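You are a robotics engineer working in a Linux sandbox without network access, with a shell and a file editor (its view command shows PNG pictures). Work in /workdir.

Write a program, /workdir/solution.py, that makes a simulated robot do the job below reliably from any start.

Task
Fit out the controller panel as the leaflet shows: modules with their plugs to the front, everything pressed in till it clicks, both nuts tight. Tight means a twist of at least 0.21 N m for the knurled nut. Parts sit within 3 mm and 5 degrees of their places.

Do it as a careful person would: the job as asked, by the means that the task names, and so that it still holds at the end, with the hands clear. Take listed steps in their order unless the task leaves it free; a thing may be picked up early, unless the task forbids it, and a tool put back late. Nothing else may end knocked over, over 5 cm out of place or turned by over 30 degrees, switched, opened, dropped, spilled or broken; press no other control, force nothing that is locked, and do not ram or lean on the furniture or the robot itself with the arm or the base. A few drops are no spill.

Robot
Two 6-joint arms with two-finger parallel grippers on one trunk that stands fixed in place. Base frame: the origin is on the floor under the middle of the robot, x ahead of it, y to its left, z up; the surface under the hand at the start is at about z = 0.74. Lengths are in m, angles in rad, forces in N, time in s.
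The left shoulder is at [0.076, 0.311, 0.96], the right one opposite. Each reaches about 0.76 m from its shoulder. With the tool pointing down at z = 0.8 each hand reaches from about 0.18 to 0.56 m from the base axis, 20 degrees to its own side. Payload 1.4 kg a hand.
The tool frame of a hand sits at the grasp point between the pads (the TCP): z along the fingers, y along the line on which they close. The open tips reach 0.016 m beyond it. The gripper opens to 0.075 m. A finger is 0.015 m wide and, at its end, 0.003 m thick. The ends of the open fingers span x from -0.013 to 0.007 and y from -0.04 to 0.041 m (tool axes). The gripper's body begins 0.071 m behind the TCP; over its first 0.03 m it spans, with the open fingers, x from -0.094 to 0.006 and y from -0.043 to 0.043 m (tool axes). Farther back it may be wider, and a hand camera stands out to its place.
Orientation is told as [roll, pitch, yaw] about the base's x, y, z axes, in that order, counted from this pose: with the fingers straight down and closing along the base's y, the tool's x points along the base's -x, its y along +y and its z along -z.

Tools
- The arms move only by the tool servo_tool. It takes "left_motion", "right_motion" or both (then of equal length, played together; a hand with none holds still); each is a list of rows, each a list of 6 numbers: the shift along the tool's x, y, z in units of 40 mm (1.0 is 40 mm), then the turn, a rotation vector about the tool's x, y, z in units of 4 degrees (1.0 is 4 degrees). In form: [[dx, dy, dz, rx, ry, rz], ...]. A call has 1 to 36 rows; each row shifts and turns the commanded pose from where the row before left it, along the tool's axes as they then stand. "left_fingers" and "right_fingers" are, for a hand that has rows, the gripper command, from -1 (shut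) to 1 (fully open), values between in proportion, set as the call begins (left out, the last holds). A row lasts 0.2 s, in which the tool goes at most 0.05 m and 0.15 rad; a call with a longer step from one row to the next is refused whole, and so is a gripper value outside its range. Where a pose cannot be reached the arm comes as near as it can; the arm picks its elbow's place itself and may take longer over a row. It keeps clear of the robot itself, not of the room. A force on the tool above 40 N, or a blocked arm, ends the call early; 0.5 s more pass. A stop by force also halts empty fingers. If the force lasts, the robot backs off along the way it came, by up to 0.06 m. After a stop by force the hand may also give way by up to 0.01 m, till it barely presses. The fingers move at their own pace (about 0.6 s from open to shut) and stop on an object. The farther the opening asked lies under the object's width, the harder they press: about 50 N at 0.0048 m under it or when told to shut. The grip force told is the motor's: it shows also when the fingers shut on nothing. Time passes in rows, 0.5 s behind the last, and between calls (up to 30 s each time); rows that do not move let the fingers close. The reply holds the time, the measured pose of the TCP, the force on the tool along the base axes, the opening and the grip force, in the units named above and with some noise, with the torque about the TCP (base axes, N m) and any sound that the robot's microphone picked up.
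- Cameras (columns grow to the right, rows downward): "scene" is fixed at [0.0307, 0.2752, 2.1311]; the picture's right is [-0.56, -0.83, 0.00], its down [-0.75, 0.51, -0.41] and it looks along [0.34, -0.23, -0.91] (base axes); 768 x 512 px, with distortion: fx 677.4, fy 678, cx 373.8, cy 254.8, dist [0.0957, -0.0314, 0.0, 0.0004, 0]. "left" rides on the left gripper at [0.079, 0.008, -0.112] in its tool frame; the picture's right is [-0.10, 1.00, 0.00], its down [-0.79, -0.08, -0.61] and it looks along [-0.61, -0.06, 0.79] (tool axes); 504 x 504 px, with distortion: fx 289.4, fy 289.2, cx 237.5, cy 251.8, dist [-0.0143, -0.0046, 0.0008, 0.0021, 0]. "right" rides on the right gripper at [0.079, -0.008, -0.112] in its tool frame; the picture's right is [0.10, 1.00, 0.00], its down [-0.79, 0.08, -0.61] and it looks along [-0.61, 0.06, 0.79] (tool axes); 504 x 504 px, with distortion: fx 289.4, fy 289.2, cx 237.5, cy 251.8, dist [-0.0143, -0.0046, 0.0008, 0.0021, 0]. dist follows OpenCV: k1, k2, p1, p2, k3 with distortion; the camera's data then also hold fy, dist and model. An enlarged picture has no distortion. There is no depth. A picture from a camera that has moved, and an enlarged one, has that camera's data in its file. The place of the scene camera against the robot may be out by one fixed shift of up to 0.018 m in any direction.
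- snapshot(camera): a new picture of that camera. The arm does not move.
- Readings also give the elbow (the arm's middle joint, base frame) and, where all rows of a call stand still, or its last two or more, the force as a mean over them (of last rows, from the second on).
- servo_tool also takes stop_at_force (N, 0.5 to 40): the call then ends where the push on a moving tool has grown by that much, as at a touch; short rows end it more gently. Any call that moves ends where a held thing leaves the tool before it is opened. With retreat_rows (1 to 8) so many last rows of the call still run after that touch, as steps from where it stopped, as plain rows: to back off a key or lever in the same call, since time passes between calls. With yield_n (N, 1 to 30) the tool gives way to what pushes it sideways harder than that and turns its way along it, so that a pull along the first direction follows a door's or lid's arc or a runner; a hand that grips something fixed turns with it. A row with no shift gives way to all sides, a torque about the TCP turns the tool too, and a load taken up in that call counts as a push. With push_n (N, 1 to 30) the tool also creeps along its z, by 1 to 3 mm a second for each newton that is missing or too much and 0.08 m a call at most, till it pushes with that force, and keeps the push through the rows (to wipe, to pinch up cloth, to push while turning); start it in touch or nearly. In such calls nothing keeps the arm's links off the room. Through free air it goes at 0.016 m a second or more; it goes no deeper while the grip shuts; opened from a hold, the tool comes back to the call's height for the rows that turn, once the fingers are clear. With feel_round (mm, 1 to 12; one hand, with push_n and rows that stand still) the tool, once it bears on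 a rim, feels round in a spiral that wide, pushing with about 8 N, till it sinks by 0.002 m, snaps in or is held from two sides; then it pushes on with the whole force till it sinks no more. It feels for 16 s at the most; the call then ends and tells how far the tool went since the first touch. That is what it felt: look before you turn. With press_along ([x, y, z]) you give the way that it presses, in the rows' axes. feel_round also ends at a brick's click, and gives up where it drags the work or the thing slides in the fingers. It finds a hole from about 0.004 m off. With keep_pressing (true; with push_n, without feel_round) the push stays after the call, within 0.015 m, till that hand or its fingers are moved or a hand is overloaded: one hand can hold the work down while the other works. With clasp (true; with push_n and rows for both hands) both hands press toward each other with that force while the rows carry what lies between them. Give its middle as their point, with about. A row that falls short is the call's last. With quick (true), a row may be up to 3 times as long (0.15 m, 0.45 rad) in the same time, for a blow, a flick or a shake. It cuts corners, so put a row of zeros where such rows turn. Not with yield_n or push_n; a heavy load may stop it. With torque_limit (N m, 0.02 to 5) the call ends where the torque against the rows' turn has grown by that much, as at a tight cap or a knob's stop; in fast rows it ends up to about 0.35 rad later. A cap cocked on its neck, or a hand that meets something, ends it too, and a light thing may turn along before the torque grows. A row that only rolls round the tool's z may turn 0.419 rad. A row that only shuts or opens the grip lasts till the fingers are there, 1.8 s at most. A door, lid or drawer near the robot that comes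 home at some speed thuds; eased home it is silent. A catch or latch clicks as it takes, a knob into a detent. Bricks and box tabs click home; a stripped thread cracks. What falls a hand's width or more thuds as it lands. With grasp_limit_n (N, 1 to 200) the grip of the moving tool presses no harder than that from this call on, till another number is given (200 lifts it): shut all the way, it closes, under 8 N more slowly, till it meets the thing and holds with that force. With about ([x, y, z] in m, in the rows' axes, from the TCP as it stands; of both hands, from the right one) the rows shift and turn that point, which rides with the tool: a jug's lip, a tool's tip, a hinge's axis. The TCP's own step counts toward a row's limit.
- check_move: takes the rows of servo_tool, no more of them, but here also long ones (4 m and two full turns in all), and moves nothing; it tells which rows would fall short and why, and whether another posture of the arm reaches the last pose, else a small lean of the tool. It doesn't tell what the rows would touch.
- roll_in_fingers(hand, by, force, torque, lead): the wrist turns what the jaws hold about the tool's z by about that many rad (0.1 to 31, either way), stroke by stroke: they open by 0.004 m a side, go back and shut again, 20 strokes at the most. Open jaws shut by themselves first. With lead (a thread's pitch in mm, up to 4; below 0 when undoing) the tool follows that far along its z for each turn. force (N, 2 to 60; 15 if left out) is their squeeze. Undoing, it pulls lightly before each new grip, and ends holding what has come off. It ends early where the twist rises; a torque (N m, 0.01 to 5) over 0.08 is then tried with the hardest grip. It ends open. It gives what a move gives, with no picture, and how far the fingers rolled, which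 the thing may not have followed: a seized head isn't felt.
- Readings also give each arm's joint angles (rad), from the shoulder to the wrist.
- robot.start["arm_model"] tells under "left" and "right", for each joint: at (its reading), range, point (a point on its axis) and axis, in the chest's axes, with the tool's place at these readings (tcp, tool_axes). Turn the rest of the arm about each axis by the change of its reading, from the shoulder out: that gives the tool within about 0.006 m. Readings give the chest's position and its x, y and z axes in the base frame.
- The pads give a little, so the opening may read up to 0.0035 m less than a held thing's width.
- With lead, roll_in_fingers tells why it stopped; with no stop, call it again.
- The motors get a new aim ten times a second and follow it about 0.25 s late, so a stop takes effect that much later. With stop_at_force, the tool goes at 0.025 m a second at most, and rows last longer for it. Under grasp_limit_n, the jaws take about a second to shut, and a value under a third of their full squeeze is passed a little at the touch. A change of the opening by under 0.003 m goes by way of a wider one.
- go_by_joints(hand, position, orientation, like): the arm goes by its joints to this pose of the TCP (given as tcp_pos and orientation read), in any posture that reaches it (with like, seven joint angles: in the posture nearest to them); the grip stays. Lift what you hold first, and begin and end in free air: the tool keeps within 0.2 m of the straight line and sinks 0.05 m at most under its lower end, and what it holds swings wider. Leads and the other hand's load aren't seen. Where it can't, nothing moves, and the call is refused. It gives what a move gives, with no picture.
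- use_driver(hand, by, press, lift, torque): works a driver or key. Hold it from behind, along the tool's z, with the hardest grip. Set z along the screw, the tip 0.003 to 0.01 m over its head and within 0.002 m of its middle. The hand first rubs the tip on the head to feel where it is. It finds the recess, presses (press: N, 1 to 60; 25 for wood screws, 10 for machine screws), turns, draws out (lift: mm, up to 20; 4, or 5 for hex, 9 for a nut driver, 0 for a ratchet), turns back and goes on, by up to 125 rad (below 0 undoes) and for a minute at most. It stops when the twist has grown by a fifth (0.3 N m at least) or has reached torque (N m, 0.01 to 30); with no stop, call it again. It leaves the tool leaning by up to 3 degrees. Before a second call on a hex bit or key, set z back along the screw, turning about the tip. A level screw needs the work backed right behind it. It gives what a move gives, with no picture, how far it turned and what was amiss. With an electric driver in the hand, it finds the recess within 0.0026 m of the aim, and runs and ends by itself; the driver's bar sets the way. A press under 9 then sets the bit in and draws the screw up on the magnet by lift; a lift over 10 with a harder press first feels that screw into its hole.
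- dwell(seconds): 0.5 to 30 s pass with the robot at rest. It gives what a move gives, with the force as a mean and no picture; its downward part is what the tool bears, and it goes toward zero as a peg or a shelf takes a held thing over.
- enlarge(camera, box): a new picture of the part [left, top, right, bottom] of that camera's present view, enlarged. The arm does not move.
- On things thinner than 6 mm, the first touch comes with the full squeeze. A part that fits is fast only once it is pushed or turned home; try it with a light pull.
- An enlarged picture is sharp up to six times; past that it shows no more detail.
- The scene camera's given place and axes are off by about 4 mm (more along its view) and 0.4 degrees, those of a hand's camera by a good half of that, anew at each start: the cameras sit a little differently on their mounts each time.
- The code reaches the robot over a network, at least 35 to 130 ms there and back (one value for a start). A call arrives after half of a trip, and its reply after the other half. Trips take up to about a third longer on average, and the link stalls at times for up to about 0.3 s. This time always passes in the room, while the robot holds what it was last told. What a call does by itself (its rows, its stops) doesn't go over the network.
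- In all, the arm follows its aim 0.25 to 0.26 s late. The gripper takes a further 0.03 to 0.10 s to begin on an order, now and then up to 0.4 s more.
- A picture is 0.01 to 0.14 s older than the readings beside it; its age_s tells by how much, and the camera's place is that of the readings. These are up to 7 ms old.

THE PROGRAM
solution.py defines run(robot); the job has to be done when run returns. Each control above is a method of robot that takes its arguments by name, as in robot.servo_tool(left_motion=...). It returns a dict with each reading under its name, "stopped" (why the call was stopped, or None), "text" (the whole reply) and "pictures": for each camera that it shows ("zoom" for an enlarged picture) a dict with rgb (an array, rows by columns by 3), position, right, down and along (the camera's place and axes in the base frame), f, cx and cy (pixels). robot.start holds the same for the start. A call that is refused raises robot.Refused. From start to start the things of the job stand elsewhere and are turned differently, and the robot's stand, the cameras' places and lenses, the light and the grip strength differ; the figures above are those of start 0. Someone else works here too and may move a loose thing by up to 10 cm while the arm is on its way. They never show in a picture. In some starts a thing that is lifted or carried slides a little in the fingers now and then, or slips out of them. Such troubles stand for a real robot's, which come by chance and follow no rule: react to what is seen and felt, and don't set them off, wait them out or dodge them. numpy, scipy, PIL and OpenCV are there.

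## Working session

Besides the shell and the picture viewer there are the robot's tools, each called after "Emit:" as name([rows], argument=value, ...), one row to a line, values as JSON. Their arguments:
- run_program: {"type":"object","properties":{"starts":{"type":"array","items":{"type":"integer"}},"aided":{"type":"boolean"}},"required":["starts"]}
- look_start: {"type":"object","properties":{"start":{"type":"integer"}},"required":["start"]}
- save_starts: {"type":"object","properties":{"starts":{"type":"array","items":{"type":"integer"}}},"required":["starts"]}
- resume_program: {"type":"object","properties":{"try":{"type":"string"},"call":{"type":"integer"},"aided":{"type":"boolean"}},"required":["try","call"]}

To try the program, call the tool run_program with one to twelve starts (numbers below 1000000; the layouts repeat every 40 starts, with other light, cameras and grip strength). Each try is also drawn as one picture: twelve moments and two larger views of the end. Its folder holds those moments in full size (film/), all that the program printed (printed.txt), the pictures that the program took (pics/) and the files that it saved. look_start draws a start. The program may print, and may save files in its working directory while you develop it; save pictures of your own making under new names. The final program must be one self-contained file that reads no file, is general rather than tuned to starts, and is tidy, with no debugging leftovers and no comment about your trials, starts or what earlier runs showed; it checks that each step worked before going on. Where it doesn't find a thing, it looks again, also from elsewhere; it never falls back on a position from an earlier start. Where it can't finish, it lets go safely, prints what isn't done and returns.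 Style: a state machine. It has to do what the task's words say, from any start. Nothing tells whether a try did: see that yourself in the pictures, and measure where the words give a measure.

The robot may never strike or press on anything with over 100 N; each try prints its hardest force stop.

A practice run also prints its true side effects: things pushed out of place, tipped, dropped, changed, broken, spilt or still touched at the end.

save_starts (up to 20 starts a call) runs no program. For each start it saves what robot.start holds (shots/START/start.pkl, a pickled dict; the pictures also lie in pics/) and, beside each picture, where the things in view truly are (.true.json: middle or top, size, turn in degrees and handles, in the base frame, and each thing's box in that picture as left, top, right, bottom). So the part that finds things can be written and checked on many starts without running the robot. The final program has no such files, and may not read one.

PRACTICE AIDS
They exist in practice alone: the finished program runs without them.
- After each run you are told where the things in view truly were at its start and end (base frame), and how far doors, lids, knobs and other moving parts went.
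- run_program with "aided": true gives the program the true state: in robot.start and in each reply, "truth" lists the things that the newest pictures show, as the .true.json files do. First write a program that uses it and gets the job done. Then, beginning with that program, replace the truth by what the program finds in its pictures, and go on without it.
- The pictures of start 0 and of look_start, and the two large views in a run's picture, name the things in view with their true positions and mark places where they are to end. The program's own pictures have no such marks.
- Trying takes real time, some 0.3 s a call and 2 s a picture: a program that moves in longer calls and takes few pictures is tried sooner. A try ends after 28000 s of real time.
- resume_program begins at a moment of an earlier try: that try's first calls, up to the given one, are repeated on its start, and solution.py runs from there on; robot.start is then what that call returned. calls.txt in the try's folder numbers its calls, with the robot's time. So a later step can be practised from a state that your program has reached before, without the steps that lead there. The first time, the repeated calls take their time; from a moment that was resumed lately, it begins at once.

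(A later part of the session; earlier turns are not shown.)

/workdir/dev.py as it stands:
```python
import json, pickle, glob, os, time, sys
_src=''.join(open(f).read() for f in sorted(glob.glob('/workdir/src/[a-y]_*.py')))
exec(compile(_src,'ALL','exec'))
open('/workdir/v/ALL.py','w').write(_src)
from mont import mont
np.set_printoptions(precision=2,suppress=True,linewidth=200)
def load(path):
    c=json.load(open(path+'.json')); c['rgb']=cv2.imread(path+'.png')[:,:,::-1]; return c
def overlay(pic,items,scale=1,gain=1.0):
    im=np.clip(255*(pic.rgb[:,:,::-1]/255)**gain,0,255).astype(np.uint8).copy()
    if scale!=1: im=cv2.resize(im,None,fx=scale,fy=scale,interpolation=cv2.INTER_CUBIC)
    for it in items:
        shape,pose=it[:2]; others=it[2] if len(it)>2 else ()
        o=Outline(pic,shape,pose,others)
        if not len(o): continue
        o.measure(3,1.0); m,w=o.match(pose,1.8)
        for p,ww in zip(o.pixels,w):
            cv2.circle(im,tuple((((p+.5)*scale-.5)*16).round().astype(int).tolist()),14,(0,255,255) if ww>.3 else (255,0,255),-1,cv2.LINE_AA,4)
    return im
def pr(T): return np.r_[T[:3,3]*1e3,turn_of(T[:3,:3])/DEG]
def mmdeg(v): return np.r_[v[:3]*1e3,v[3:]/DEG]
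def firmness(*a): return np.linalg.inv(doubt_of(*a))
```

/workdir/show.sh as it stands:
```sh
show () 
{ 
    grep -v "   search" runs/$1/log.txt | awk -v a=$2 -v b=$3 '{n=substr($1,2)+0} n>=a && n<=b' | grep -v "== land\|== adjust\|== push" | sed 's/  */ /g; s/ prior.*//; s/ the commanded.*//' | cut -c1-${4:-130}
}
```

```bash
cd /workdir && sed -i "s/if st in('press','push','back_off'/if st in('regrip','press','push','back_off'/; s/if st in('press','push','pick'/if st in('regrip','press','push','pick'/" seq.py && python seq.py 'module|plug' 014_start0 014_start2 014_start3 014_start13 | cut -c1-330
```

```text
start0 grey module : 
   pick@32 (L40 to -0 seat dz 0) hov . PUSH@44 SNAP l40/16.0N off[-0. 0.1 0.5 0.6 -0.4 -0.4] fitted
start0 white module : 
   pick@52 look_around@54 !blk find 
   pick@71 look_around@73 find find
start0 red module : 
   pick@142 set_down
start0 white module : 
   pick@157 look_around@159 
   pick@163 set_down 
   pick@179 (L52 to -0 seat dz 6) hov . PUSH@191 l48/7.0N regrip@193 PUSH@205 l48/16.0N l46/20.0N l46/24.0N off[1.7 -5. 1.1 0.6 -2.9 0.3] 
    PRESS@218 r60/16.0N r61/20.0N off[2.1 -4.9 0.9 0.4 -2.2 0.6] 
   pick@228 look_around@234 find 
   pick@264 look_around@270 find 
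   pick@300 look_around@306 find 
   pick@335 GIVEUP
start0 yellow module : 
   pick@344 (L50 to -0 seat dz 6) hov . PUSH@356 l51/7.0N regrip@358 PUSH@370 SNAP l54/16.0N off[2. -0.6 -0.5 1.6 0.1 -0. ] fitted
start0 blue module : 
   pick@378 (L54 to -0 seat dz 6) hov . PUSH@390 l53/7.0N regrip@392 PUSH@404 SNAP l55/16.0N off[-0.1 -0. 1. 3.2 0.3 0.1] fitted
start0 red module : 
   pick@413 (R40 to -0 seat dz 6) hov . . PUSH@427 r40/7.0N regrip@429 PUSH@435 SNAP r41/16.0N off[1. -0.4 -0.9 1.8 0.3 -0.2] fitted
start0 grey plug : 
   pick@444 (L41 to -0 seat dz 0) hov . PUSH@456 SNAP l41/16.0N off[0.8 -0. -0.1 -1.6 0.7 -0.5] fitted
start0 yellow plug : 
   pick@464
start2 grey module : 
   pick@29 (L35 to -0 seat dz 0) hov . PUSH@41 SNAP l35/16.0N off[-0.5 0. 0.8 0.7 -0.3 -0.1] fitted
start2 white module : 
   pick@49 (L60 to 0 seat dz 6) hov . PUSH@62 l59/7.0N l59/8.0N . PUSH@68 l58/7.0N regrip@70 PUSH@82 l61/16.0N l63/20.0N l63/24.0N off[2.1 -1.2 2. 2. 1.6 -0.6] 
    PRESS@92 SNAP l42/16.0N off[0.1 -0.1 0.8 -1.5 -0.1 0. ] fitted
start2 yellow module : 
   pick@101 (L45 to 0 seat dz 6) hov . PUSH@113 l45/7.0N regrip@115 PUSH@123 SNAP l47/16.0N off[1.2 -0.9 -1.1 1.4 -0.3 -0.3] fitted
start2 blue module : 
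   pick@131 (L49 to -0 seat dz 6) hov . PUSH@143 l49/7.0N regrip@145 PUSH@151 l51/16.0N l55/20.0N l55/24.0N off[2.3 -0.6 1.1 3.5 -2.4 -0.4] 
    PRESS@161 SNAP l50/16.0N off[0.9 -0.7 0.1 -3. 0.2 -0.1] fitted
start2 red module : 
   pick@170 (L59 to 0 seat dz 6) hov . PUSH@182 l59/7.0N regrip@184 PUSH@196 SNAP l62/16.0N off[-0.7 -0.3 -2.2 2. 4.2 0.5] fitted
start2 grey plug : find 
   pick@212 set_down 
   pick@227 (L34 to -0 seat dz 0) hov . PUSH@239 l33/16.0N l33/20.0N l34/24.0N off[0.4 -0.9 -3.1 1. -3.3 0.2] 
    PRESS@249 l36/16.0N l36/20.0N off[-0.1 -1. -2.4 1.2 -7.2 0.9] 
    PRESS@257 l33/16.0N l32/20.0N off[-0.4 4. -6.9 -3.3 -3.1 -0.8] find find find find find find find find find GIVEUP
start2 white plug : 
   pick@333 
   pick@346 !F40 look_around@359 find look_around@371 find look_around@383 find find find find find find find find GIVEUP
start2 yellow plug : 
   pick@447 look_around@460 find 
   pick@480 set_down 
   pick@497 (R81 to 0 seat dz 2) hov . PUSH@509 SNAP r80/16.0N off[-0.2 0. 0.5 -1.1 -1.3 1.5] fitted
start2 blue plug : 
   pick@518 (L47 to 1 seat dz 0) hov . back_off@530 hov
start3 grey module : 
   pick@29 (L35 to -0 seat dz 0) hov . . PUSH@43 SNAP l34/16.0N off[-0.9 -0. 0.7 0.2 0.4 0. ] fitted
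start3 white module : 
   pick@51 (L57 to -0 seat dz 6) hov . . PUSH@66 l56/7.0N regrip@68 off[1.7 0.1 4.5 -3.3 3.9 1.4] 
    PRESS@82 SNAP l41/16.0N off[-0.3 0.1 0.3 -0.1 0.3 0.1] fitted
start3 yellow module : 
   pick@91 (L44 to -0 seat dz 6) hov . PUSH@103 l45/7.0N regrip@105 PUSH@117 SNAP l46/16.0N off[0.9 -0.5 -0.3 2. -0.3 -0.1] fitted
start3 blue module : 
   pick@125 (L47 to -0 seat dz 6) hov . . . . back_off@145 hov . . . . PUSH@159 l48/7.0N l49/8.0N . . PUSH@167 l48/7.0N l48/8.0N . PUSH@173 l48/7.0N l48/8.0N . back_off@179 set_down 
   pick@191 (R40 to -0 seat dz 6) hov !F40 (R40 to -0 seat dz 6) hov . back_off@207 hov . . . . . . PUSH@225 r41/7.0N r41/8.0N . PUSH@231 r41/7.0N r41/8.0N . back_off@237 set_down 
   pick@248 (R39 to -0 seat dz 6) hov . . . . . . . . PUSH@274 r41/7.0N r41/8.0N back_off@278 hov . . . . . . PUSH@296 r41/7.0N r42/8.0N . PUSH@302 r41/7.0N r41/8.0N . PUSH@308 r41/7.0N r41/8.0N back_off@312 set_down 
   pick@323 (R39 to 0 seat dz 6) hov . . . . . . . PUSH@347 r42/7.0N r42/8.0N . back_off@353 hov . . . . . . PUSH@371 r42/7.0N r42/8.0N . PUSH@377 r41/7.0N r42/8.0N . back_off@383 set_down 
   pick@394 (R38 to -1 seat dz 6) hov . . . . . . . . back_off@420 hov !F40 (R40 to -0 seat dz 6) hov back_off@428 set_down 
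   pick@439 (R39 to -1 seat dz 6) GIVEUP set_down
start3 red module : 
   pick@457 (L70 to -1 seat dz 0) hov . . PUSH@471 SNAP l69/16.0N off[-0.8 -0.2 0.6 0.9 0.4 -0. ] fitted
start13 grey module : 
   pick@32 (L35 to 0 seat dz 0) hov . PUSH@44 SNAP l35/16.0N off[-0.5 0.2 0.8 0.8 -0.3 -0.1] fitted
start13 white module : 
   pick@52 (L40 to 0 seat dz 6) hov . PUSH@64 l40/7.0N regrip@66 PUSH@74 SNAP l41/16.0N off[-0.4 0.1 0.9 2.4 0. -0.1] fitted
start13 yellow module : 
   pick@82 (L45 to 0 seat dz 6) hov . . PUSH@96 l45/7.0N regrip@98 PUSH@110 SNAP l48/16.0N off[2.1 -1. -1.1 2.5 0.1 -0.6] fitted
start13 blue module : 
   pick@118 (L43 to 0 seat dz 6) hov !blk (L43 to 0 seat dz 6) hov . . . PUSH@140 l49/7.0N regrip@142 PUSH@154 l48/16.0N l51/20.0N !blk l51/24.0N off[-17.5 -6.2 -8.3 0.7 7.9 4.1] 
   pick@168 look_around@177 find 
   pick@203 look_around@209 find find 
   pick@269 set_down 
   pick@286 (R60 to 0 seat dz 6) hov . PUSH@298 r59/7.0N r59/8.0N . PUSH@304 r59/7.0N r59/8.0N . PUSH@310 r60/7.0N r60/8.0N regrip@314 PUSH@322 SNAP r61/16.0N off[2.2 0.3 -2.9 1.6 3.6 1.1] fitted
start13 red module : 
   pick@331 (L55 to 0 seat dz 6) hov . PUSH@343 l54/7.0N regrip@345 PUSH@353 SNAP l55/16.0N off[1.1 -0.8 -1.2 2.3 1.1 -0.1] fitted
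start13 grey plug : 
   pick@361 (L35 to 0 seat dz 2) hov . PUSH@373 SNAP l34/16.0N off[-1.4 0.1 1.4 0.4 -0.8 0.2] fitted
start13 white plug : 
   pick@381 (L36 to 0 seat dz 0) hov . PUSH@393 SNAP l35/16.0N off[-0.3 0.1 -0.2 -0.1 0.9 0.1] fitted
start13 yellow plug : 
   pick@401 (L41 to 0 seat dz 2) hov . PUSH@413 SNAP l41/16.0N off[1. -0.2 -0.3 -0.4 0.2 -0.4] fitted
start13 blue plug : 
   pick@421 (L49 to 1 seat dz 0) hov . back_off@433 hov . PUSH@441 l46/16.0N l47/20.0N . back_off@447 set_down 
   pick@459 (R46 to -0 seat dz 0) hov . back_off@471 hov . . . PUSH@483 SNAP r42/16.0N off[1.1 -0. -0.3 -0.4 1.8 -0.7] fitted
start13 red plug : 
   pick@492 (L50 to 1 seat dz 0) hov . PUSH@504 SNAP l49/16.0N off[1.3 0. -0.3 -0.1 0.2 0.4] fitted
```

```bash
cd /workdir && . ./show.sh; show 014_start0 46 80 170; cat devtail.py | head -120
```

```text
[46 74s] fit#17 panel 1.00/331 d [ 1. 3.6 -0.6 0.1 0.1 0.2]
[46 74s] fit#18 grey module 0.97/155 d [ 0.2 0. 0. -1.2 -0.1 -0. ]
[46 74s] in place [-0.5 0.1 0.6 0.5 0.4 -0.3]
[46 74s] == let_go grey module
[49 78s] == check grey module
[50 78s] fit#19 panel 1.00/308 d [ 1.3 0.8 0.8 -0.1 -0.1 0.1]
[50 78s] fit#20 grey module 0.96/156 d [-0. 0.1 0.5 0.6 -0.4 -0.4]
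[50 78s] off seat [-0. 0.1 0.5 0.6 -0.4 -0.4]
[50 78s] == fitted grey module
[50 78s] == choose grey module
[50 78s] == plan white module
[50 78s] left lean 55 from 0 to -0 tip [-3. 0. 47.] skew 20 seat dz 6 cost 9.0
[50 78s] == approach white module
[52 82s] fit#21 white module 0.93/84 d [ 5.8 2.2 2.5 0.4 -0.2 0.3]
[52 82s] == pick white module
[54 84s] fit#22 white module 0.05/31 d [ 0.1 -0.4 0.1 -0. -0. -0. ]
[54 84s] == look_around white module
[55 88s] >> servo_tool stopped in row 16 (left hand): the arm was blocked;
[55 88s] TROUBLE stopped in row 16 (left hand): the arm was blocked;
[55 88s] == recover white module
[58 91s] == choose white module
[58 91s] == find white module
[69 94s] white module [741. 296. 740. 0. 0. -20.]
[69 94s] == tour white module
[69 94s] white module [741. 296. 740. 0. 0. -20.]
[69 94s] == choose white module
[69 94s] == plan white module
[69 94s] left lean 55 from 0 to -0 tip [-3. 0. 47.] skew 20 seat dz 6 cost 10.2
[69 94s] == approach white module
[71 104s] fit#23 white module 0.98/60 d [ -7.3 2.7 -12.9 0.4 1.8 0.3]
[71 104s] == pick white module
[73 106s] fit#24 white module 0.44/37 d [ 1.8 2.3 3.9 -0.1 -0.5 0.2]
[73 106s] == look_around white module
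[75 110s] fit#25 panel 0.15/283 d [11.7 -6.6 12.9 -1.1 -1.7 -0.1]
[75 110s] fit#26 panel 0.27/251 d [ 42.5 -14.6 31.4 -2.1 -6. -0.7]
[75 110s] white module None
[75 110s] == find white module


# ======== development instrumentation (not part of the final program)
import pickle as _pickle, time as _time, traceback as _tb
_LOG = open('log.txt', 'w'); _REC = []; _N = [0]; _T = [0.0]; _LOOKS = []
np.set_printoptions(precision=1, suppress=True, linewidth=220)
def log(*a):
    print(f'[{_N[0]} {_T[0]:.0f}s]', *a, file=_LOG, flush=True)
def md(v): return np.r_[v[:3] * 1e3, v[3:] / DEG]
def pr(T): return np.r_[T[:3, 3] * 1e3, turn_of(T[:3, :3]) / DEG]
_STD = ('t:', 'left_', 'right_', 'chest ', 'left joints', 'right joints')
class Spy:
    def __init__(s, robot): s._r = robot; s.start = robot.start; s.Refused = robot.Refused
    def __getattr__(s, name):
        def call(**k):
            r = getattr(s._r, name)(**k); _N[0] += 1; _T[0] = r.get('t', _T[0])
            for shot in r.get('pictures', {}).values(): shot['call'] = _N[0]
            _REC.append((name, k, {a: b if a != 'pictures' else {c: {e: f for e, f in d.items() if e != 'rgb'} for c, d in b.items()} for a, b in r.items()}))
            extra = [l for l in r['text'].split('\n') if l and not l.startswith(_STD + ('stops so far',))]
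            if (extra and name not in ('snapshot', 'enlarge')) or r['stopped']: log('   >>', name, r['stopped'], ' | '.join(extra)[:400])
            return r
        return call
_pinit = Picture.__init__
def _pi(self, shot, *a, **k):
    _pinit(self, shot, *a, **k); self.call = shot.get('call', 0)
Picture.__init__ = _pi
_find = find_pose
def find_pose(pictures, shape, guess, doubt, pivot, others=(), **k):
    t = _time.process_time(); f = _find(pictures, shape, guess, doubt, pivot, others, **k)
    name = next((th.name for th in _THINGS if th.shape is shape), '?')
    own = apply(inv(guess), pivot)
    log(f'   fit#{len(_LOOKS)} {name} {f.score:.2f}/{f.count} d', md(np.r_[apply(f.pose, own) - pivot, gap(guess, f.pose)[3:]]), 'prior', md(np.sqrt(np.diag(doubt))), 'post', md(np.sqrt(np.diag(f.doubt))) if f.doubt is not None else None, f'{_time.process_time() - t:.1f}s')
    _LOOKS.append(dict(name=name, pics=[(p.call, p.pose.copy(), p.grain) for p in pictures], shape=(shape.solids, shape.edges), guess=guess, doubt=doubt, pivot=pivot, pose=f.pose, score=f.score, post=f.doubt, others=[(o.solids, T, s) for o, T, s in others]))
    return f
_correct = Arm.correct; _FIX = []
def _co(self, thing, fit, point):
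    _FIX.append(dict(side=self.side, name=thing.name, q=self.q.copy(), sense=self.sense.copy(), seen=inv(self.pose) @ fit.pose, pose=thing.pose.copy(), post=fit.doubt, point=point, call=_N[0], aim=self.aim.copy()))
    return _correct(self, thing, fit, point)
Arm.correct = _co
_THINGS = []
_hinit = Hand.__init__
def _hi(self, robot, side, things):
    global _THINGS
    _THINGS = things; _hinit(self, robot, side, things)
Hand.__init__ = _hi
def _desc(m, part):
    if m is None: return 'NONE'
    G = m.target @ m.held; lean = np.degrees(np.arccos(-G[2, 2])); hd = lambda T: np.degrees(np.arctan2(-T[0, 1], T[1, 1]))
    tip = apply(m.held, FINGER_TIP * MM) / MM
    return (f"{m.hand.side} lean {lean:.0f} " + (f"from {hd(part.pose @ m.entry):.0f} " if part.pose is not None else '') + f"to {hd(G):.0f} tip {tip.round(0)} skew {np.degrees(np.linalg.norm(gap(m.entry, m.held)[3:])):.0f} "
            + (f'seat dz {(m.target[2, 3] - part.goal[2, 3]) / MM:.0f}' if np.linalg.norm(m.target[:2, 3] - part.goal[:2, 3]) < .01 else f'stand {pr(m.target)}') + f' cost {m.cost:.1f}')
def _wrap(name):
    inner = getattr(Job, name)
    def state(self):
        log(f'== {name}', self.part.name if self.part else '')
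        t = _time.process_time(); nxt = inner(self); h = self.hand
        if name in ('survey', 'find', 'tour', 'look_around'):
            log('   ', ' | '.join(f'{th.name} {None if th.pose is None else pr(th.pose).round(0)}' for th in self.things if name == 'survey' or th is self.part or th.pose is None))
        if name in ('plan', 'carry'): log('   ', _desc(self.move, self.part))
        if name == 'land' and self.miss is not None: log('    miss', md(self.miss), 'F', h.reading('wrist_force'))
        if name == 'push': log('    read', md(self.part.off_seat(h.pose @ h.hold)))
        if name == 'push' and h.heard('snap'): h.load_in_place()
        if name == 'regrip' and h.load: log('    regripped', round(h.opening, 1), 'depth', round(64 - apply(inv(h.hold), PAD * MM)[:, 2].min() * 1e3, 1), 'miss', md(self.miss))
        if name == 'pick' and h.load: log('    opening', round(h.opening, 1), 'hold vs plan', pr(self.move.held @ h.hold))
        if name in ('screw', 'reach_nut') and self.heights: log('    height', round(self.heights[-1], 2), 'start err', md(gap(self.strokes.start(self.heights[-1]), h.pose)))
        if name == 'check' and self.part.pose is not None: log('    off seat', md(self.part.off_seat(self.part.pose)))
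        if _time.process_time() - t > 4: log(f'    cpu {_time.process_time() - t:.0f}s')
        if _T[0] > _LIMIT[0]: raise SystemExit
        return nxt
    state.__name__ = name; setattr(Job, name, state)
_finish = Job.finish
def _skip(self):
    if not self.waiting or self.panel.pose is None or not _SKIP: return _finish(self)
    log('!!!! GIVING UP on', self.waiting[0].name); print('gave up on', self.waiting[0].name)
    self.tries.clear(); h = self.hand
    if h is not None:
        with contextlib.suppress(Trouble):
            if h.load: self.set_down()
        with contextlib.suppress(Trouble):
            h.load = None; h.send(h.q + h.lag[:, 0], min(h.opening + 12, 75), grasp_limit_n=200); h.glide([h.aloft(raised(h.pose, .03))], .5)
    p = self.waiting.pop(0)
    self.waiting[:] = [o for o in self.waiting if not (p.kind is MODULE and o.kind is PLUG and o.colour == p.colour)]
    return self.choose
_skip.__name__ = 'finish'; Job.finish = _skip
for _n, _f in list(vars(Job).items()):
    if callable(_f) and getattr(_f, '__code__', None) is not None and _f.__code__.co_argcount == 1 and _n not in ('run', 'scene_view', 'measure_nut', 'way_home') and not _n.startswith('_'): _wrap(_n)
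_search = search
def search(view, thing, known):
    f = _search(view, thing, known); log(f'   search {thing.name} {f.score:.2f}'); return f
_lip = Hand.load_in_place
def _li(self):
    p = _lip(self); log('    in place', None if p is None else md(self.load.off_seat(p))); return p
Hand.load_in_place = _li
_tight = Strokes.tighten
def _ti(self):
    h = self.hand; n = len(_REC); ok = _tight(self); s = h.side
    log('    tighten', ok, 'head', [round(np.degrees(r[s + '_orientation'][2]), 1) for _, _, r in _REC[n:]], 'open', [round(r[s + '_opening'] * 1e3, 1) for _, _, r in _REC[n:]], 'Tz', [r[s + '_wrist_torque'][2] for _, _, r in _REC[n:]]); return ok
Strokes.tighten = _ti
_dp = Descent.press
def _pp(self, force, step, steer=(0, 0), wiggle=0.0, twist=0.0):
    h = self.hand; a = h.pose; _dp(self, force, step, steer, wiggle, twist)
    W = np.linalg.solve(h.chain.jacobian(h.q, self.point).T, (h.aim - h.q - self.lead) * STIFFNESS)
    log(f'    pressed {h.side[0]} lean {np.degrees(np.arccos(-a[2, 2])):.0f} asked {force:.1f} step', np.asarray(step) * 1e3, 'got', W[:3], 'moved', md(gap(a, h.pose)))
Descent.press = _pp
_tr = Trouble.__init__
def _tro(self, *a): _tr(self, *a); log('    TROUBLE', *a)
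Trouble.__init__ = _tro
_LIMIT = [800]; _SKIP = True
def _start_number(robot):
    p = np.array(robot.start['pictures']['scene']['position'])
    return next((n for n, q in _STARTS.items() if np.linalg.norm(p - q) < 1e-3), None)
_survey = Job.calibrate
def _sv(self):
    nxt = _survey(self); n = _start_number(self.robot); keep = _PLAN.get(n)
    if keep is not None and len(self.waiting) == 20: self.waiting[:] = [self.waiting[i] for i in keep]
    return nxt
_sv.__name__ = 'calibrate'; Job.calibrate = _sv
_run = run
def run(robot):
    try: _run(Spy(robot))
```

```bash
cd /workdir && cat src/c_parts.py src/f_find.py
```

```text
# ---------------------------------------------------------------- the things of the job (mm)

PAINT = {
    "grey": (115, 122, 128), "white": (215, 218, 218), "yellow": (200, 175, 40), "blue": (45, 90, 185),
    "red": (175, 50, 48), "orange": (220, 125, 45), "teal": (40, 150, 158), "green": (60, 155, 72),
    "black": (46, 47, 50), "socket": (75, 72, 72), "plate": (185, 180, 165), "steel": (155, 158, 155),
    "brass": (182, 143, 47), "mirror": (0, 0, 0),
}

# The panel's frame lies in the middle of its plate, on the table, with x pointing away from the robot.
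BAYS = [(43.5, 62.0 - 31.0 * i, 16.0) for i in range(5)]
RELAY_SOCKETS = [(-46.6, 96.0 - 30.0 * i, 19.4) for i in range(4)]
FUSE_HOLDERS = [(-46.6, -72.0 - 26.0 * i, 21.4) for i in range(3)]
STUDS = [(-46.6, 128.0), (-46.6, -26.0)]
STUD_SHOULDER = 54.1
STUD_TOP = 78.0
BAR_HOLE = 77.0
MODULE_SOCKET = -12.6


def panel_shape():
    shape = Shape().box((7.4, 79.2), around(0, 83.8), (3, BAYS[0][2]), PAINT["black"])
    shape.box(around(1, 84), around(0, 154), (0, 3), PAINT["plate"], creases=False)
    for x, y, z in BAYS:
        shape.opening(rectangle(around(x, 23.1), around(y, 11.25)), z, PAINT["black"])
    for x, y, z in RELAY_SOCKETS:
        shape.box(around(x, 22.9), around(y, 12.9), (3, z), PAINT["socket"])
        for side in (-1, 1):
            shape.opening(rectangle(around(x, 9.05), around(y + side * 6.5, 1.12)), z, PAINT["socket"])
    for x, y, z in FUSE_HOLDERS:
        shape.box(around(x, 19.8), around(y, 7.9), (3, z), PAINT["black"])
        for side in (-1, 1):
            shape.opening(rectangle(around(x + side * 7.95, 4.2), around(y, 0.92)), z, PAINT["black"])
    for side in (-1, 1):
        shape.box((21.1, 65.1), sorted((side * 101.0, side * 125.4)), (3, 29.5), PAINT["steel"])
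        shape.box((21.1, 65.1), sorted((side * 125.4, side * 137.6)), (3, 29.5), PAINT["blue"])
    for x, y in STUDS:
        shape.prism(polygon(x, y, 7, 6), 3, STUD_SHOULDER, PAINT["steel"])
        shape.prism(polygon(x, y, 4, 16), STUD_SHOULDER, STUD_TOP, PAINT["steel"], smooth=True, creases=False)
    return shape


def module_shape(paint):
    shape = Shape().box(around(0, 28), around(0, 14), (10, 64), paint, radius=1.0)
    shape.box(around(0, 22), around(0, 11), (0, 10), PAINT["black"])
    return shape.opening(rectangle(around(MODULE_SOCKET, 9.6), around(0, 6.25)), 64, paint)


def plug_shape(paint):
    shape = Shape().box(around(0, 12), around(0, 9), (6, 21.8), paint, radius=1.0)
    return shape.box(around(0, 8), around(0, 6), (0, 6), PAINT["black"])


def relay_shape(paint):
    shape = Shape().box(around(0, 14), around(0, 11), (8.6, 40), paint, radius=1.3)
    shape.box(around(0, 14), around(0, 11), (6, 8.6), PAINT["black"])
    for side in (-1, 1):
        shape.box(around(0, 8), around(side * 6.5, 0.8), (0, 6), None)
    return shape


def fuse_shape(paint):
    shape = Shape().box(around(0, 14.5), around(0, 4.5), (11, 32), paint, radius=1.1)
    for side in (-1, 1):
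        shape.box(around(side * 7.9, 3.9), around(0, 0.8), (0, 11), None)
    return shape


def bar_shape(paint):
    shape = Shape().box(around(0, 91), around(0, 11), (0, 8), paint, radius=0.5)
    for side in (-1, 1):
        shape.opening(polygon(side * BAR_HOLE, 0, 4.6, 12), 8, paint)
    return shape


def nut_shape(paint):
    shape = Shape().prism(polygon(0, 0, 12.85, 24), 7, 15.1, paint, smooth=True)
    shape.prism(polygon(0, 0, 13.85, 24), 5.05, 14.2, paint, smooth=True, creases=False, flanks=PAINT["mirror"])
    shape.prism(polygon(0, 0, 8, 12), 0, 7, paint, smooth=True, creases=False)
    return shape.opening(polygon(0, 0, 4.4, 12), 15.1, paint)


def rack_shape(length, height):
    shape = Shape().box(around(0, 20), around(0, length / 2), (0, height), PAINT["black"])
    for side in (-1, 1):
        shape.box(around(0, 7), sorted((side * length / 2, side * (length / 2 + 11))), (0, 3), PAINT["black"])
    return shape


def rest_shape():
    shape = Shape().box(around(0, 6), around(0, 41), (0, 3), PAINT["black"])
    for side in (-1, 1):
        shape.box(around(0, 20), around(side * 45, 4), (0, 10), PAINT["black"])
    return shape


@dataclasses.dataclass(frozen=True)
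class Kind:
    """A sort of part. Its frame lies under its middle."""

    name: str
    make: object
    height: float
    foot: float  # how far it reaches into its socket
    touch: float  # how far above its seat it first meets the panel
    catch: float  # how far above its seat it stays till it is pressed or screwed home
    period: float  # the turn after which it looks the same
    depths: tuple  # how far under its top the fingertips may go
    skews: tuple = (0,)  # by how many degrees the fingers may come down askew and turn it as they shut


MODULE = Kind("module", module_shape, 64, 10, 10, 4, 2 * np.pi, (20, 17, 14), (0, -20, 20))
PLUG = Kind("plug", plug_shape, 22, 6, 6, 4, np.pi, (13.5, 11))
RELAY = Kind("relay", relay_shape, 40, 5.6, 6, 4, np.pi, (20, 17, 14, 11))
FUSE = Kind("fuse", fuse_shape, 32, 11, 11, 4, np.pi, (17, 14, 7.5))
BAR = Kind("bar", bar_shape, 8, 0, STUD_TOP - STUD_SHOULDER, 0, np.pi, (13, 10, 6.5), (0, -15, 15, -30, 30, -45, 45))
NUT = Kind("nut", nut_shape, 15.1, 0, STUD_TOP - STUD_SHOULDER - BAR.height, 7, 0, (13,))


class Thing:
    """Something on the table, with its pose and the doubt about that pose as far as they are known."""

    def __init__(self, name, shape, loose=False):
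        self.name, self.shape, self.loose = name, shape, loose
        self.pose = self.doubt = None

    def lies(self, pose, doubt=None):
        self.pose, self.doubt = pose, doubt
        return self


class Part(Thing):
    """A part to be fitted, with its seat in the panel's frame."""

    def __init__(self, kind, colour, panel, x, y, rim, yaw=0.0):
        super().__init__(f"{colour} {kind.name}", kind.make(PAINT[colour]), True)
        self.kind, self.colour, self.panel = kind, colour, panel
        self.seat = shift(x, y, rim - kind.foot) @ yawed(yaw)

    @property
    def goal(self):
        return self.panel.pose @ self.seat

    @property
    def footing(self):
        """Its pose as it would be if it lay level."""
        up = self.pose[:3, :3] @ upward_axis(self.pose)
        middle = apply(self.pose, self.shape.solids[0][2].mean(0))
        level = nudged(self.pose, np.r_[0, 0, 0, turn_between(up, UP)], middle)
        low = [apply(pose, self.shape.corners)[:, 2].min() for pose in (self.pose, level)]
        return raised(level, max(low[0], TABLE_Z) - low[1])

    @property
    def started(self):
        """Whether it stands in its socket or on its stud, be it home or not."""
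        off = self.off_seat(self.pose)
        return (np.abs(off[:2]).max() < 4 * MM and off[2] < 0.93 * self.kind.touch * MM
                and np.linalg.norm(off[3:]) < 12 * DEG)

    def nearest_seat(self, pose):
        """The seat, turned as near to a pose as the part's symmetry lets it be."""
        yaw = yaw_of(inv(self.goal) @ pose)
        return self.goal @ yawed(yaw - (wrapped(yaw, self.kind.period) if self.kind.period else 0))

    def off_seat(self, pose):
        return gap(self.nearest_seat(pose), pose)


def parts_list(panel):
    """The parts in the leaflet's order."""
    colours = ("grey", "white", "yellow", "blue", "red")
    modules = [Part(MODULE, colour, panel, *bay) for colour, bay in zip(colours, BAYS)]
    plugs = [Part(PLUG, colour, panel, x + MODULE_SOCKET, y, z - MODULE.foot + MODULE.height)
             for colour, (x, y, z) in zip(colours, BAYS)]
    relays = [Part(RELAY, colour, panel, *socket)
              for colour, socket in zip(("orange", "teal", "teal", "orange"), RELAY_SOCKETS)]
    fuses = [Part(FUSE, colour, panel, *holder) for colour, holder in zip(("yellow", "green", "red"), FUSE_HOLDERS)]
    bar = Part(BAR, "steel", panel, *np.mean(STUDS, 0), STUD_SHOULDER, np.pi / 2)
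    nuts = [Part(NUT, "brass", panel, *stud, STUD_SHOULDER + BAR.height) for stud in STUDS]
    return modules + plugs + relays + fuses + [bar] + nuts


# ---------------------------------------------------------------- the gripper (mm, in the tool's frame)

FINGER_TIP = np.array([7.0, 0.0, 16.0])
PAD = np.array([(x, 0, z) for x in np.arange(-23, 7.1, 1.5) for z in np.arange(-14, 16.1, 1.5)
                if x > max(-15 + 0.91 * (z - 3.7), -15 + 0.6 * (z - 3.7))])


@functools.lru_cache(maxsize=None)
def gripper_shape(opening, camera=True):
    """The gripper, with or without its camera, at an opening in whole millimetres."""
    shape = Shape()
    knee = [(7.2, 0, -11.3), (7.2, 7.5, -11.3), (-24, 0, -11.3), (-24, 7.5, -11.3)]
    tip = [(7, 0, 16), (7, 2.9, 16), (-3.8, 0, 16), (-3.8, 2.9, 16), (-15, 0, 3.7), (-15, 5, 3.7)]
    root = [(7.2, 0, -66), (7.2, 26, -66), (7.2, 26, -55), (-42, 0, -40), (-75, 0, -66), (-75, 26, -66)]
    for side, piece in itertools.product((-1, 1), (tip + knee, knee + root)):
        shape.hull([(x, side * (y + opening / 2), z) for x, y, z in piece])
    shape.box((-94, 8), around(0, 45), (-101, -64), None)
    shape.box((-80, -8), around(0, 36), (-190, -101), None)
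    if not camera:
        return shape
    shape.box((-8, 70), around(0, 12), (-135, -105), None)
    cube = np.array(list(itertools.product((-14, 14), (-22, 22), (-26, 2))))
    return shape.hull(cube @ turn([0, -37.6 * DEG, 0]).T + (79, 0, -112))


def finger_edges(opening):
    """Those edges of the two fingers that the hand's camera sees."""
    shape = Shape()
    outline = np.array([(-41.6, 0, -40), (-14.9, 0, 3.7), (-3.75, 0, 15.8), (7, 0, 16), (7, 2.84, 16),
                        (7.2, 7.5, -11.3), (7.2, 25.7, -55)]) * MM
    for side in (-1, 1):
        line = (outline + (0, opening / 2, 0)) * (1, side, 1)
        for i, ends in enumerate(zip(line, line[1:])):
            face = (0, -side, 0) if i < 3 else (1, 0, 0)
            shape.edge(*ends[::-side], face, face, PAINT["black"], 0, True)
    return shape


# ---------------------------------------------------------------- searching the table

WORK_AREA = np.array([[0.17, -0.62], [0.92, 0.62]])
MAT_HUE = 165.0
HUES = {"red": (1, 15), "orange": (26, 10), "yellow": (49, 14), "green": (128, 20), "teal": (186, 11),
        "blue": (221, 20), "mat": (MAT_HUE, 12)}
TINTS = ["dark", "pale", *HUES]


def tints(rgb, mat_hue=MAT_HUE, mat_level=110.0):
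    """How much each pixel looks like each tint, judged against the mat's hue and brightness."""
    hue, vivid, value = np.moveaxis(cv2.cvtColor(np.asarray(rgb, np.float32), cv2.COLOR_RGB2HSV), -1, 0)
    hue = hue - (mat_hue - MAT_HUE) * ramp(np.abs(hue - mat_hue), 60, 30)
    level = value / mat_level
    vivid = ramp(vivid, 0.3, 0.45) * ramp(level, 0.15, 0.3)
    maps = [(1 - vivid) * ramp(level, 0.95, 0.65), (1 - vivid) * ramp(level, 0.5, 0.75)]
    maps += [vivid / (1 + (wrapped(hue - middle, 360) / width) ** 6) for middle, width in HUES.values()]
    return np.array(maps, np.float32)


@functools.lru_cache(maxsize=None)
def tint_of(colour):
    return int(tints([[colour]]).argmax())


class Overview(Picture):
    """Pictures taken from one spot, redrawn as one view straight down on the work area."""

    def __init__(self, pictures, pixel=0.8 * MM):
        eye = pictures[0].eye
        columns, rows = ((WORK_AREA[1] - WORK_AREA[0]) / pixel).astype(int)[::-1]
        cy, cx = (WORK_AREA[1] - eye[:2]) / pixel
        super().__init__({"rgb": np.zeros((rows, columns, 3)), "position": eye, "right": (0, -1, 0), "down": (-1, 0, 0),
                          "along": (0, 0, -1), "f": (eye[2] - TABLE_Z) / pixel, "cx": cx, "cy": cy})
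        self.cell = 2 * pixel
        grid = np.mgrid[:rows, :columns].transpose(1, 2, 0)
        points = np.dstack([WORK_AREA[1] - grid * pixel, np.full((rows, columns), TABLE_Z)]).astype(np.float32)
        shown = np.zeros((rows, columns), bool)
        for picture in pictures:
            pixels = picture.project(points)
            inside = picture.inside(pixels, 1)
            colours = picture.sample(pixels[inside])
            both = shown[inside]
            self.rgb[inside] = colours * (self.rgb[inside][both].mean() / colours[both].mean() if both.any() else 1)
            shown |= inside
        small = cv2.resize(self.rgb, (columns // 2, rows // 2), interpolation=cv2.INTER_AREA)
        hue, vivid, value = np.moveaxis(cv2.cvtColor(small, cv2.COLOR_RGB2HSV), -1, 0)
        mat = (vivid > 0.4) & (np.abs(hue - MAT_HUE) < 22) & (value > 20)
        if not mat.any():
            mat = value > 0
        near = cv2.GaussianBlur(np.dstack([value * mat, mat]).astype(np.float32), (0, 0), 30)
        level = (near[..., 0] + 0.02 * np.median(value[mat])) / (near[..., 1] + 0.02)
        self.tints = tints(small, np.median(hue[mat]), level) * shown[:rows // 2 * 2:2, :columns // 2 * 2:2]

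    def lightness(self, shape, pose):
        """How bright the top of a shape's first solid is."""
        corners = apply(pose, shape.solids[0][2])
        top = corners[np.argsort(-corners[:, 2])[:4]]
        points = (top.mean(0) + np.linspace(0.3, 0.85, 4)[:, None, None] * (top - top.mean(0))).reshape(-1, 3)
        return np.median(self.sample(self.project(points)).mean(1))

    def cells(self, points):
        """Where the points lie in the maps of the tints."""
        return self.project(points) / 2 - 0.25

    def point_at(self, cell, height):
        ray = self.rays(2 * np.asarray(cell, float) + 0.5)[0]
        return self.eye + ray * (TABLE_Z + height - self.eye[2]) / ray[2]

    def draw(self, bodies, corner=(0, 0), size=None):
        """The tint that the shapes would show in each cell, or -1."""
        drawing = np.full(self.tints.shape[1:] if size is None else size[::-1], -1, np.int8)
        solids = [(apply(pose, solid[2]), paint) for shape, pose in bodies
                  for solid, paint in zip(shape.solids, shape.paints) if paint is not None]
        for points, paint in sorted(solids, key=lambda solid: solid[0][:, 2].max()):
            hull = cv2.convexHull(np.round((self.cells(points).clip(-2000, 2000) - corner) * 8).astype(np.int32))
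            cv2.fillConvexPoly(drawing, hull, tint_of(paint), cv2.LINE_8, 3)
        return drawing


def resting_poses(thing):
    """The ways in which a thing can lie on the table, as poses around the spot under its first solid."""
    attitudes = [((0, 0, 0), thing.kind.period if thing.loose else 2 * np.pi)]
    if thing.loose and thing.kind is BAR:
        attitudes += [((30 * DEG, 0, 0), 2 * np.pi)]
    elif thing.loose and thing.kind.foot:
        attitudes += [((np.pi / 2, 0, 0), 2 * np.pi), ((0, np.pi / 2, 0), 2 * np.pi)]
    step = min(20 * DEG, 14 * MM / np.linalg.norm(thing.shape.corners[:, :2], axis=1).max())
    poses = []
    for rotvec, period in attitudes:
        middle = turn(rotvec) @ thing.shape.solids[0][2].mean(0)
        lying = frame(-np.r_[middle[:2], (thing.shape.corners @ turn(rotvec).T)[:, 2].min()], turn(rotvec))
        poses += [yawed(yaw) @ lying for yaw in np.linspace(0, period, max(1, round(period / step)), endpoint=False)]
    return poses


def likely_poses(view, thing, known):
    """Blob by blob, the poses at which the thing would best explain the colours that no known thing explains."""
    shape = thing.shape
    explained = view.draw([(other.shape, other.pose) for other in known])
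    free = {tint: view.tints[tint] * (1 - cv2.dilate((explained == tint).astype(np.uint8), np.ones((3, 3))))
            for tint in dict.fromkeys(tint_of(paint) for paint in shape.paints if paint is not None)}
    if thing.loose and TINTS.index("pale") in free:
        pale = free[TINTS.index("pale")]
        sheets = cv2.morphologyEx(np.uint8(ndimage.binary_fill_holes(pale > 0.4)), cv2.MORPH_OPEN, np.ones((40, 40)))
        pale *= 1 - cv2.dilate(sheets, np.ones((7, 7)))
    width = np.median(np.ptp(shape.solids[0][2], axis=0)) / view.cell
    main = next(iter(free.values()))
    blobs = cv2.GaussianBlur(main, (0, 0), 0.3 * width) - cv2.GaussianBlur(main, (0, 0), 0.8 * width)
    peaks = np.argwhere((blobs == ndimage.maximum_filter(blobs, int(width))) & (blobs > 0.06))
    border = int(4 * np.ptp(shape.corners, axis=0).max() / view.cell) + 20
    free = {tint: np.pad(values, border) for tint, values in free.items()}
    for peak in sorted(peaks, key=lambda peak: -blobs[tuple(peak)])[:16]:
        found = []
        for resting in resting_poses(thing):
            height = apply(resting, shape.solids[0][2])[:, 2].mean()
            spot = view.point_at(peak[::-1], height)
            pose = frame((*spot[:2], TABLE_Z)) @ resting
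            cells = view.cells(apply(pose, shape.corners))
            corner, size = cells.min(0).astype(int) - 4, np.ptp(cells, axis=0).astype(int) + 10
            leeway = size.max() // 2 - 4
            if size.max() + leeway > border:
                continue
            (left, top), (right, bottom) = corner - leeway + border, corner + size + leeway + border
            stamp = view.draw([(shape, pose)], corner, size)
            ring = cv2.dilate((stamp >= 0).astype(np.uint8), np.ones((7, 7))) > (stamp >= 0)
            score = sum(cv2.matchTemplate(values[top:bottom, left:right],
                                          np.float32((stamp == tint) / (stamp >= 0).sum() - 0.8 * ring / ring.sum()),
                                          cv2.TM_CCORR) for tint, values in free.items())
            _, fill, _, slide = cv2.minMaxLoc(score)
            found.append((fill, frame(view.point_at(peak[::-1] + slide - leeway, height) - spot) @ pose))
        yield [entry for entry in sorted(found, key=lambda entry: -entry[0])[:4] if entry[0] > 0.25]


def bar_support(pose, rests):
    """The bar lies level on both blocks of its rest or on the table; else it may lean any way."""
    level = tilt_of(pose) < 0.1
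    line = apply(pose, np.outer(np.linspace(-88, 88, 60), (MM, 0, 0)))
    for rest in rests if level else ():
        line = apply(inv(rest.pose), line)
        borne = np.array([rest.shape.top_under(point) > 5 * MM for point in line])
        if borne[:28].any() and borne[32:].any():
            return 10 * MM, doubt_of((10, 8, 1), (6, 1, 6), pose[:3, :3]), 1.0
        if (np.abs(line[:, :2]) > (35 * MM, 60 * MM)).any(1).all():
            return 0.0, doubt_of((10, 8, 0.5), (1, 0.5, 6), pose[:3, :3]), 1.0
    return 5 * MM * level, doubt_of((10, 8, 5), (10, 3, 6), pose[:3, :3]), 1.0


def support(thing, pose, known):
    """How far a resting pose has to be lifted onto what lies under it, the doubt about it then, and its odds."""
    if not thing.loose:
        return 0.0, doubt_of((8, 8, 0.3), (0.2, 0.2, 6)), 1.0
    if thing.kind is BAR:
        return bar_support(pose, [other for other in known if other.name == "rest"])
    middle = apply(pose, thing.shape.corners.mean(0))
    for other in known:
        top = other.shape.top_under(apply(inv(other.pose), middle))
        if not other.loose and top > 0:
            if other.name == f"{thing.kind.name} rack" and tilt_of(pose) < 0.1:
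                return top - thing.kind.foot * MM, doubt_of((8, 8, 0.5), (0.7, 0.7, 8)), 1.0
            return top, doubt_of((8, 8, 5), (12, 12, 12)), 0.87
    return 0.0, doubt_of((8, 8, 0.5), (0.7, 0.7, 12)), 1.0


def search(view, thing, known):
    """Looks for a thing all over a view; gives the best fit, with its score lowered where colours don't fit."""
    others = [(other.shape, other.pose, -0.5 * MM) for other in known]
    best = Fit(None)
    for poses in likely_poses(view, thing, known):
        for fill, pose in poses:
            height, doubt, odds = support(thing, pose, known)
            ray = view.eye - pose[:3, 3]
            pose = frame(ray * height / ray[2]) @ pose
            fit = fit_pose([view], thing.shape, pose, doubt, others, (7, 4, 3))
            fit.score *= odds * min(1.0, 0.4 + fill) * (0.8 + 0.2 * fill)
            best = fit if fit.score > best.score else best
        if best.score > 0.85:
            break
    return best
```

```bash
cd /workdir && cat ov.py; python ov.py 014_start0 21 22 23 24 && . ./show.sh; show 014_start0 130 240 150 | grep -v "panel"
```

```text
"""ov.py RUN look1 look2 ... : overlays of logged fits; 'c12' shows the picture of call 12"""
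from dev import *
def rec(run): return pickle.load(open(f'/workdir/runs/{run}/rec.pkl','rb'))
_M={}
def shot(run,call):
    if run not in _M:
        calls=[i+1 for i,(n,k,r) in enumerate(rec(run)['rec']) if r.get('pictures')]
        files=sorted((f for f in glob.glob(f'/workdir/runs/{run}/pics/*.png') if '/000_' not in f),key=lambda f:int(os.path.basename(f).split('_')[0]))
        _M[run]=dict(zip(calls[::-1],files[::-1]))
    return load(_M[run][call][:-4])
def mk(solids,edges=()):
    s=Shape();s.solids=list(solids);s.edges=list(edges);return s
def look(run,R,i):
    L=R['looks'][i]
    return [Picture(shot(run,c),T,g) for c,T,g in L['pics']],mk(*L['shape']),[(mk(s),T,k) for s,T,k in L['others']],L
if __name__=='__main__':
    ims=[];cols=4;scale=.75
    for a in sys.argv[1:]:
        if '_' in a: run=a;R=rec(run)
        elif a[0]=='s': scale=float(a[1:])
        elif a[0]=='n': cols=int(a[1:])
        elif a[0]=='c':
            im=(255*(shot(run,int(a[1:]))['rgb'][:,:,::-1]/255)**.75).astype(np.uint8).copy();cv2.putText(im,a,(5,20),0,.7,(255,255,255),2);ims.append(im)
        else:
            pics,S,O,L=look(run,R,int(a))
            for p in pics:
                im=overlay(p,[(S,L['pose'],O)],gain=.75);cv2.putText(im,f"{a} {L['name']} {L['score']:.2f}",(5,20),0,.7,(255,255,255),2);ims.append(im)
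    mont(ims,min(cols,len(ims)),'/workdir/v/a.png',scale)
[140 246s] white module [ 791. 285. 768. -116. 23. 115.]
[140 246s] cpu 9s
[140 246s] == choose white module
[140 246s] == plan white module
[140 246s] NONE
[140 246s] cpu 4s
[140 246s] == plan red module
[140 246s] left lean 30 from -13 to -0 tip [-1. 0. 44.] skew 0 stand [360. 0. 740. 0. 0. 0.] cost 4.7
[140 246s] == approach red module
[142 256s] fit#43 red module 0.87/77 d [ 1.8 2.8 2.3 0.1 -0.6 -0.3]
[142 256s] == pick red module
[144 258s] fit#44 red module 1.00/179 d [ 0.4 1.6 -0.2 0.3 0.4 0.2]
[148 263s] fit#45 red module 0.90/170 d [ 0.2 -0.1 0.1 1. -0.2 0.1]
[148 263s] opening 27.7 hold vs plan [-0.8 1.1 0.4 1.1 0. 0.1]
[148 263s] == carry red module
[148 263s] NONE
[148 263s] == set_down red module
[150 268s] fit#46 red module 0.89/169 d [ 0.3 -0.1 -0.2 1.1 0.1 -0.1]
[155 277s] == choose red module
[155 277s] == plan white module
[155 277s] left lean 25 from -22 to -150 tip [-14. 0. 37.] skew 0 stand [360. 120. 740. 0. 0. 30.] cost 11.0
[155 277s] == approach white module
[157 282s] fit#47 white module 0.61/81 d [-6.8 -0.9 -0.2 0.2 -0.5 0.2]
[157 282s] == pick white module
[159 284s] fit#48 white module 0.48/169 d [ 4.1 2.6 8.1 1.4 -1. -0.1]
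[159 284s] == look_around white module
[161 288s] white module [ 789. 281. 768. -114. 25. 114.]
[161 288s] == choose white module
[161 288s] == plan white module
[161 288s] left lean 25 from -24 to -150 tip [-11. -0. 44.] skew 0 stand [360. 120. 740. 0. 0. 30.] cost 12.0
[161 288s] == approach white module
[163 294s] fit#50 white module 0.59/81 d [-10.2 -0.6 -6.9 0.1 0.6 0.3]
[163 294s] == pick white module
[165 295s] fit#51 white module 0.57/174 d [-2. -0.4 4.4 0.3 -0.2 0.1]
[170 302s] fit#52 white module 0.67/144 d [ 4.1 -1.7 8.3 1.9 3.8 0. ]
[170 302s] opening 27.7 hold vs plan [-2. -0.1 -0.7 -0.2 -4.2 -0.2]
[170 302s] == carry white module
[170 302s] NONE
[170 302s] == set_down white module
[172 309s] fit#53 white module 0.76/161 d [ 0.5 -0.9 2.4 -2.6 0.2 -0.6]
[177 318s] == choose white module
[177 318s] == plan white module
[177 318s] left lean 50 from -90 to -0 tip [ 5. 0. 44.] skew 0 seat dz 6 cost 3.5
[177 318s] == approach white module
[179 325s] fit#54 white module 0.84/74 d [-3. 7.9 -9.6 0.2 -0.1 0.8]
[179 325s] == pick white module
[181 327s] fit#55 white module 0.79/180 d [ 1. -0.6 -0.6 -1.5 0. 0.2]
[185 333s] fit#56 white module 0.82/142 d [ 0.1 -1.9 -0.9 1.5 -0.2 -0. ]
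[185 333s] opening 27.4 hold vs plan [ 0.6 0.3 -1.3 0.2 1.5 -0. ]
[185 333s] == carry white module
[185 333s] left lean 52 to -0 tip [ 3. -0. 45.] skew 0 seat dz 6 cost 2.8
[185 333s] == hover white module
[187 339s] fit#57 white module 0.80/64 d [-0.1 0.1 -0. 0.2 -1.1 -0.2]
[189 341s] fit#60 white module 0.80/148 d [-1.1 0.1 0.5 0.2 -2.1 -0.3]
[191 344s] fit#62 white module 0.85/143 d [-0.2 0.1 0.1 0.3 -0.2 -0.1]
[191 344s] in place [-3.5 -1.2 3.8 6.2 0.7 -0.3]
[191 344s] miss [-3.5 -1.2 -6.2 0.2 0.8 -0.3] F [-1.7 1.2 4.1]
[192 347s] pressed l lean 48 asked 7.0 step [-0. -0. -4.] got [ 0.1 0.2 -2.5] moved [ 1.6 0.5 -1.3 -0.2 -0.8 0.2]
[193 347s] fit#64 white module 0.86/141 d [-0.1 0.1 0.1 0.3 0.1 -0. ]
[193 347s] in place [-0.9 -1.7 3.4 5.9 -0.1 0.1]
[193 347s] read [-2.1 -0.8 1.8 6.3 0. 0.1]
[193 347s] == regrip white module
[197 351s] fit#65 white module 0.86/156 d [-1. 0. 0.1 -3.3 0.6 -1.2]
[199 353s] fit#66 white module 0.87/160 d [-2. 0.4 -0.9 -0.3 -1.4 -0.1]
[201 354s] fit#67 white module 0.87/156 d [-0.2 -0.3 -0.1 0.5 -0.1 0.2]
[203 355s] fit#68 white module 0.86/157 d [-0.5 0.1 -0.2 0.1 0.1 0.2]
[205 356s] fit#70 white module 0.83/152 d [-0.5 0.2 0.4 -0.8 -0.8 -0.2]
[205 356s] regripped 27.0 depth 7.5 miss [-2. -3.5 -7.5 5.7 -1.9 -0. ]
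[206 360s] pressed l lean 48 asked 16.0 step [-0. -0. -8.] got [ 6.3 -1.3 -2.2] moved [ 2.2 5.7 -2.3 -5. 1.3 -0.2]
[207 360s] fit#72 white module 0.82/152 d [ 0. 0.2 -0.1 -0.8 -0.1 -0.2]
[207 360s] in place [-0.4 -5.1 1.4 0.6 -1.2 -0.2]
[208 364s] pressed l lean 46 asked 20.0 step [-0. -0. -8.] got [ 1.2 0.7 -2.5] moved [ 1.5 0.4 0.9 -0.4 -0. 0. ]
[209 364s] fit#74 white module 0.82/151 d [-0.1 0.3 0. -0.8 -0.1 -0.2]
[209 364s] in place [ 0.4 -5.1 1.5 0.3 -1.2 -0.1]
[210 369s] pressed l lean 46 asked 24.0 step [-0. -0. -8.] got [10.7 -4. -1.6] moved [ 0.1 0.9 -0.8 0.1 -0.3 0.2]
[211 369s] fit#76 white module 0.83/152 d [-0. 0.2 0. -0.7 -0. -0.1]
[211 369s] in place [ 1.1 -5.1 1.2 0.3 -1.6 0. ]
[211 369s] read [ 0.7 -3.2 -0.1 0.5 -1.2 -0.1]
[211 369s] == let_go white module
[214 374s] == check white module
[215 374s] fit#78 white module 0.86/153 d [ 0.4 -2.2 0.6 0.3 -1.8 0.2]
[215 374s] off seat [ 1.7 -5. 1.1 0.6 -2.9 0.3]
[215 374s] == plan white module
[216 379s] right lean 60 from 70 to 120 tip [-0. -0. 44.] skew 20 stand [360. 120. 740. 0. 0. 30.] cost 10.2
[216 379s] == approach white module
[218 384s] fit#79 white module 0.77/119 d [-0.9 6.4 -0.5 -0.5 3.2 -0.2]
[218 384s] == press white module
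[222 396s] pressed r lean 60 asked 16.0 step [-1.6 2. -0. ] got [-4.3 -3.3 -2.1] moved [ 1.7 2.5 -0. 0.5 -0.8 -0.4]
[223 401s] pressed r lean 61 asked 20.0 step [-1.6 2. -0. ] got [-0.6 0.1 -0.9] moved [ 0.7 1.4 -0.7 0.4 -0.6 -0. ]
[225 403s] == check white module
[226 403s] fit#82 white module 0.83/141 d [ 0.2 -2. 0.3 0.6 -2.5 0.9]
[226 403s] off seat [ 2.1 -4.9 0.9 0.4 -2.2 0.6]
[226 403s] == plan white module
[226 403s] right lean 60 from 70 to 120 tip [-0. -0. 44.] skew 20 stand [360. 120. 740. 0. 0. 30.] cost 10.3
[226 403s] == approach white module
[228 409s] fit#83 white module 0.77/100 d [ 0.3 -1.8 -0. -0. 1.3 -0.9]
[228 409s] == pick white module
[230 411s] fit#84 white module 0.75/150 d [ 0.4 -0.6 -0.9 0. 0.2 0.1]
[234 418s] == look_around white module
[236 422s] white module None
[236 422s] == find white module
```

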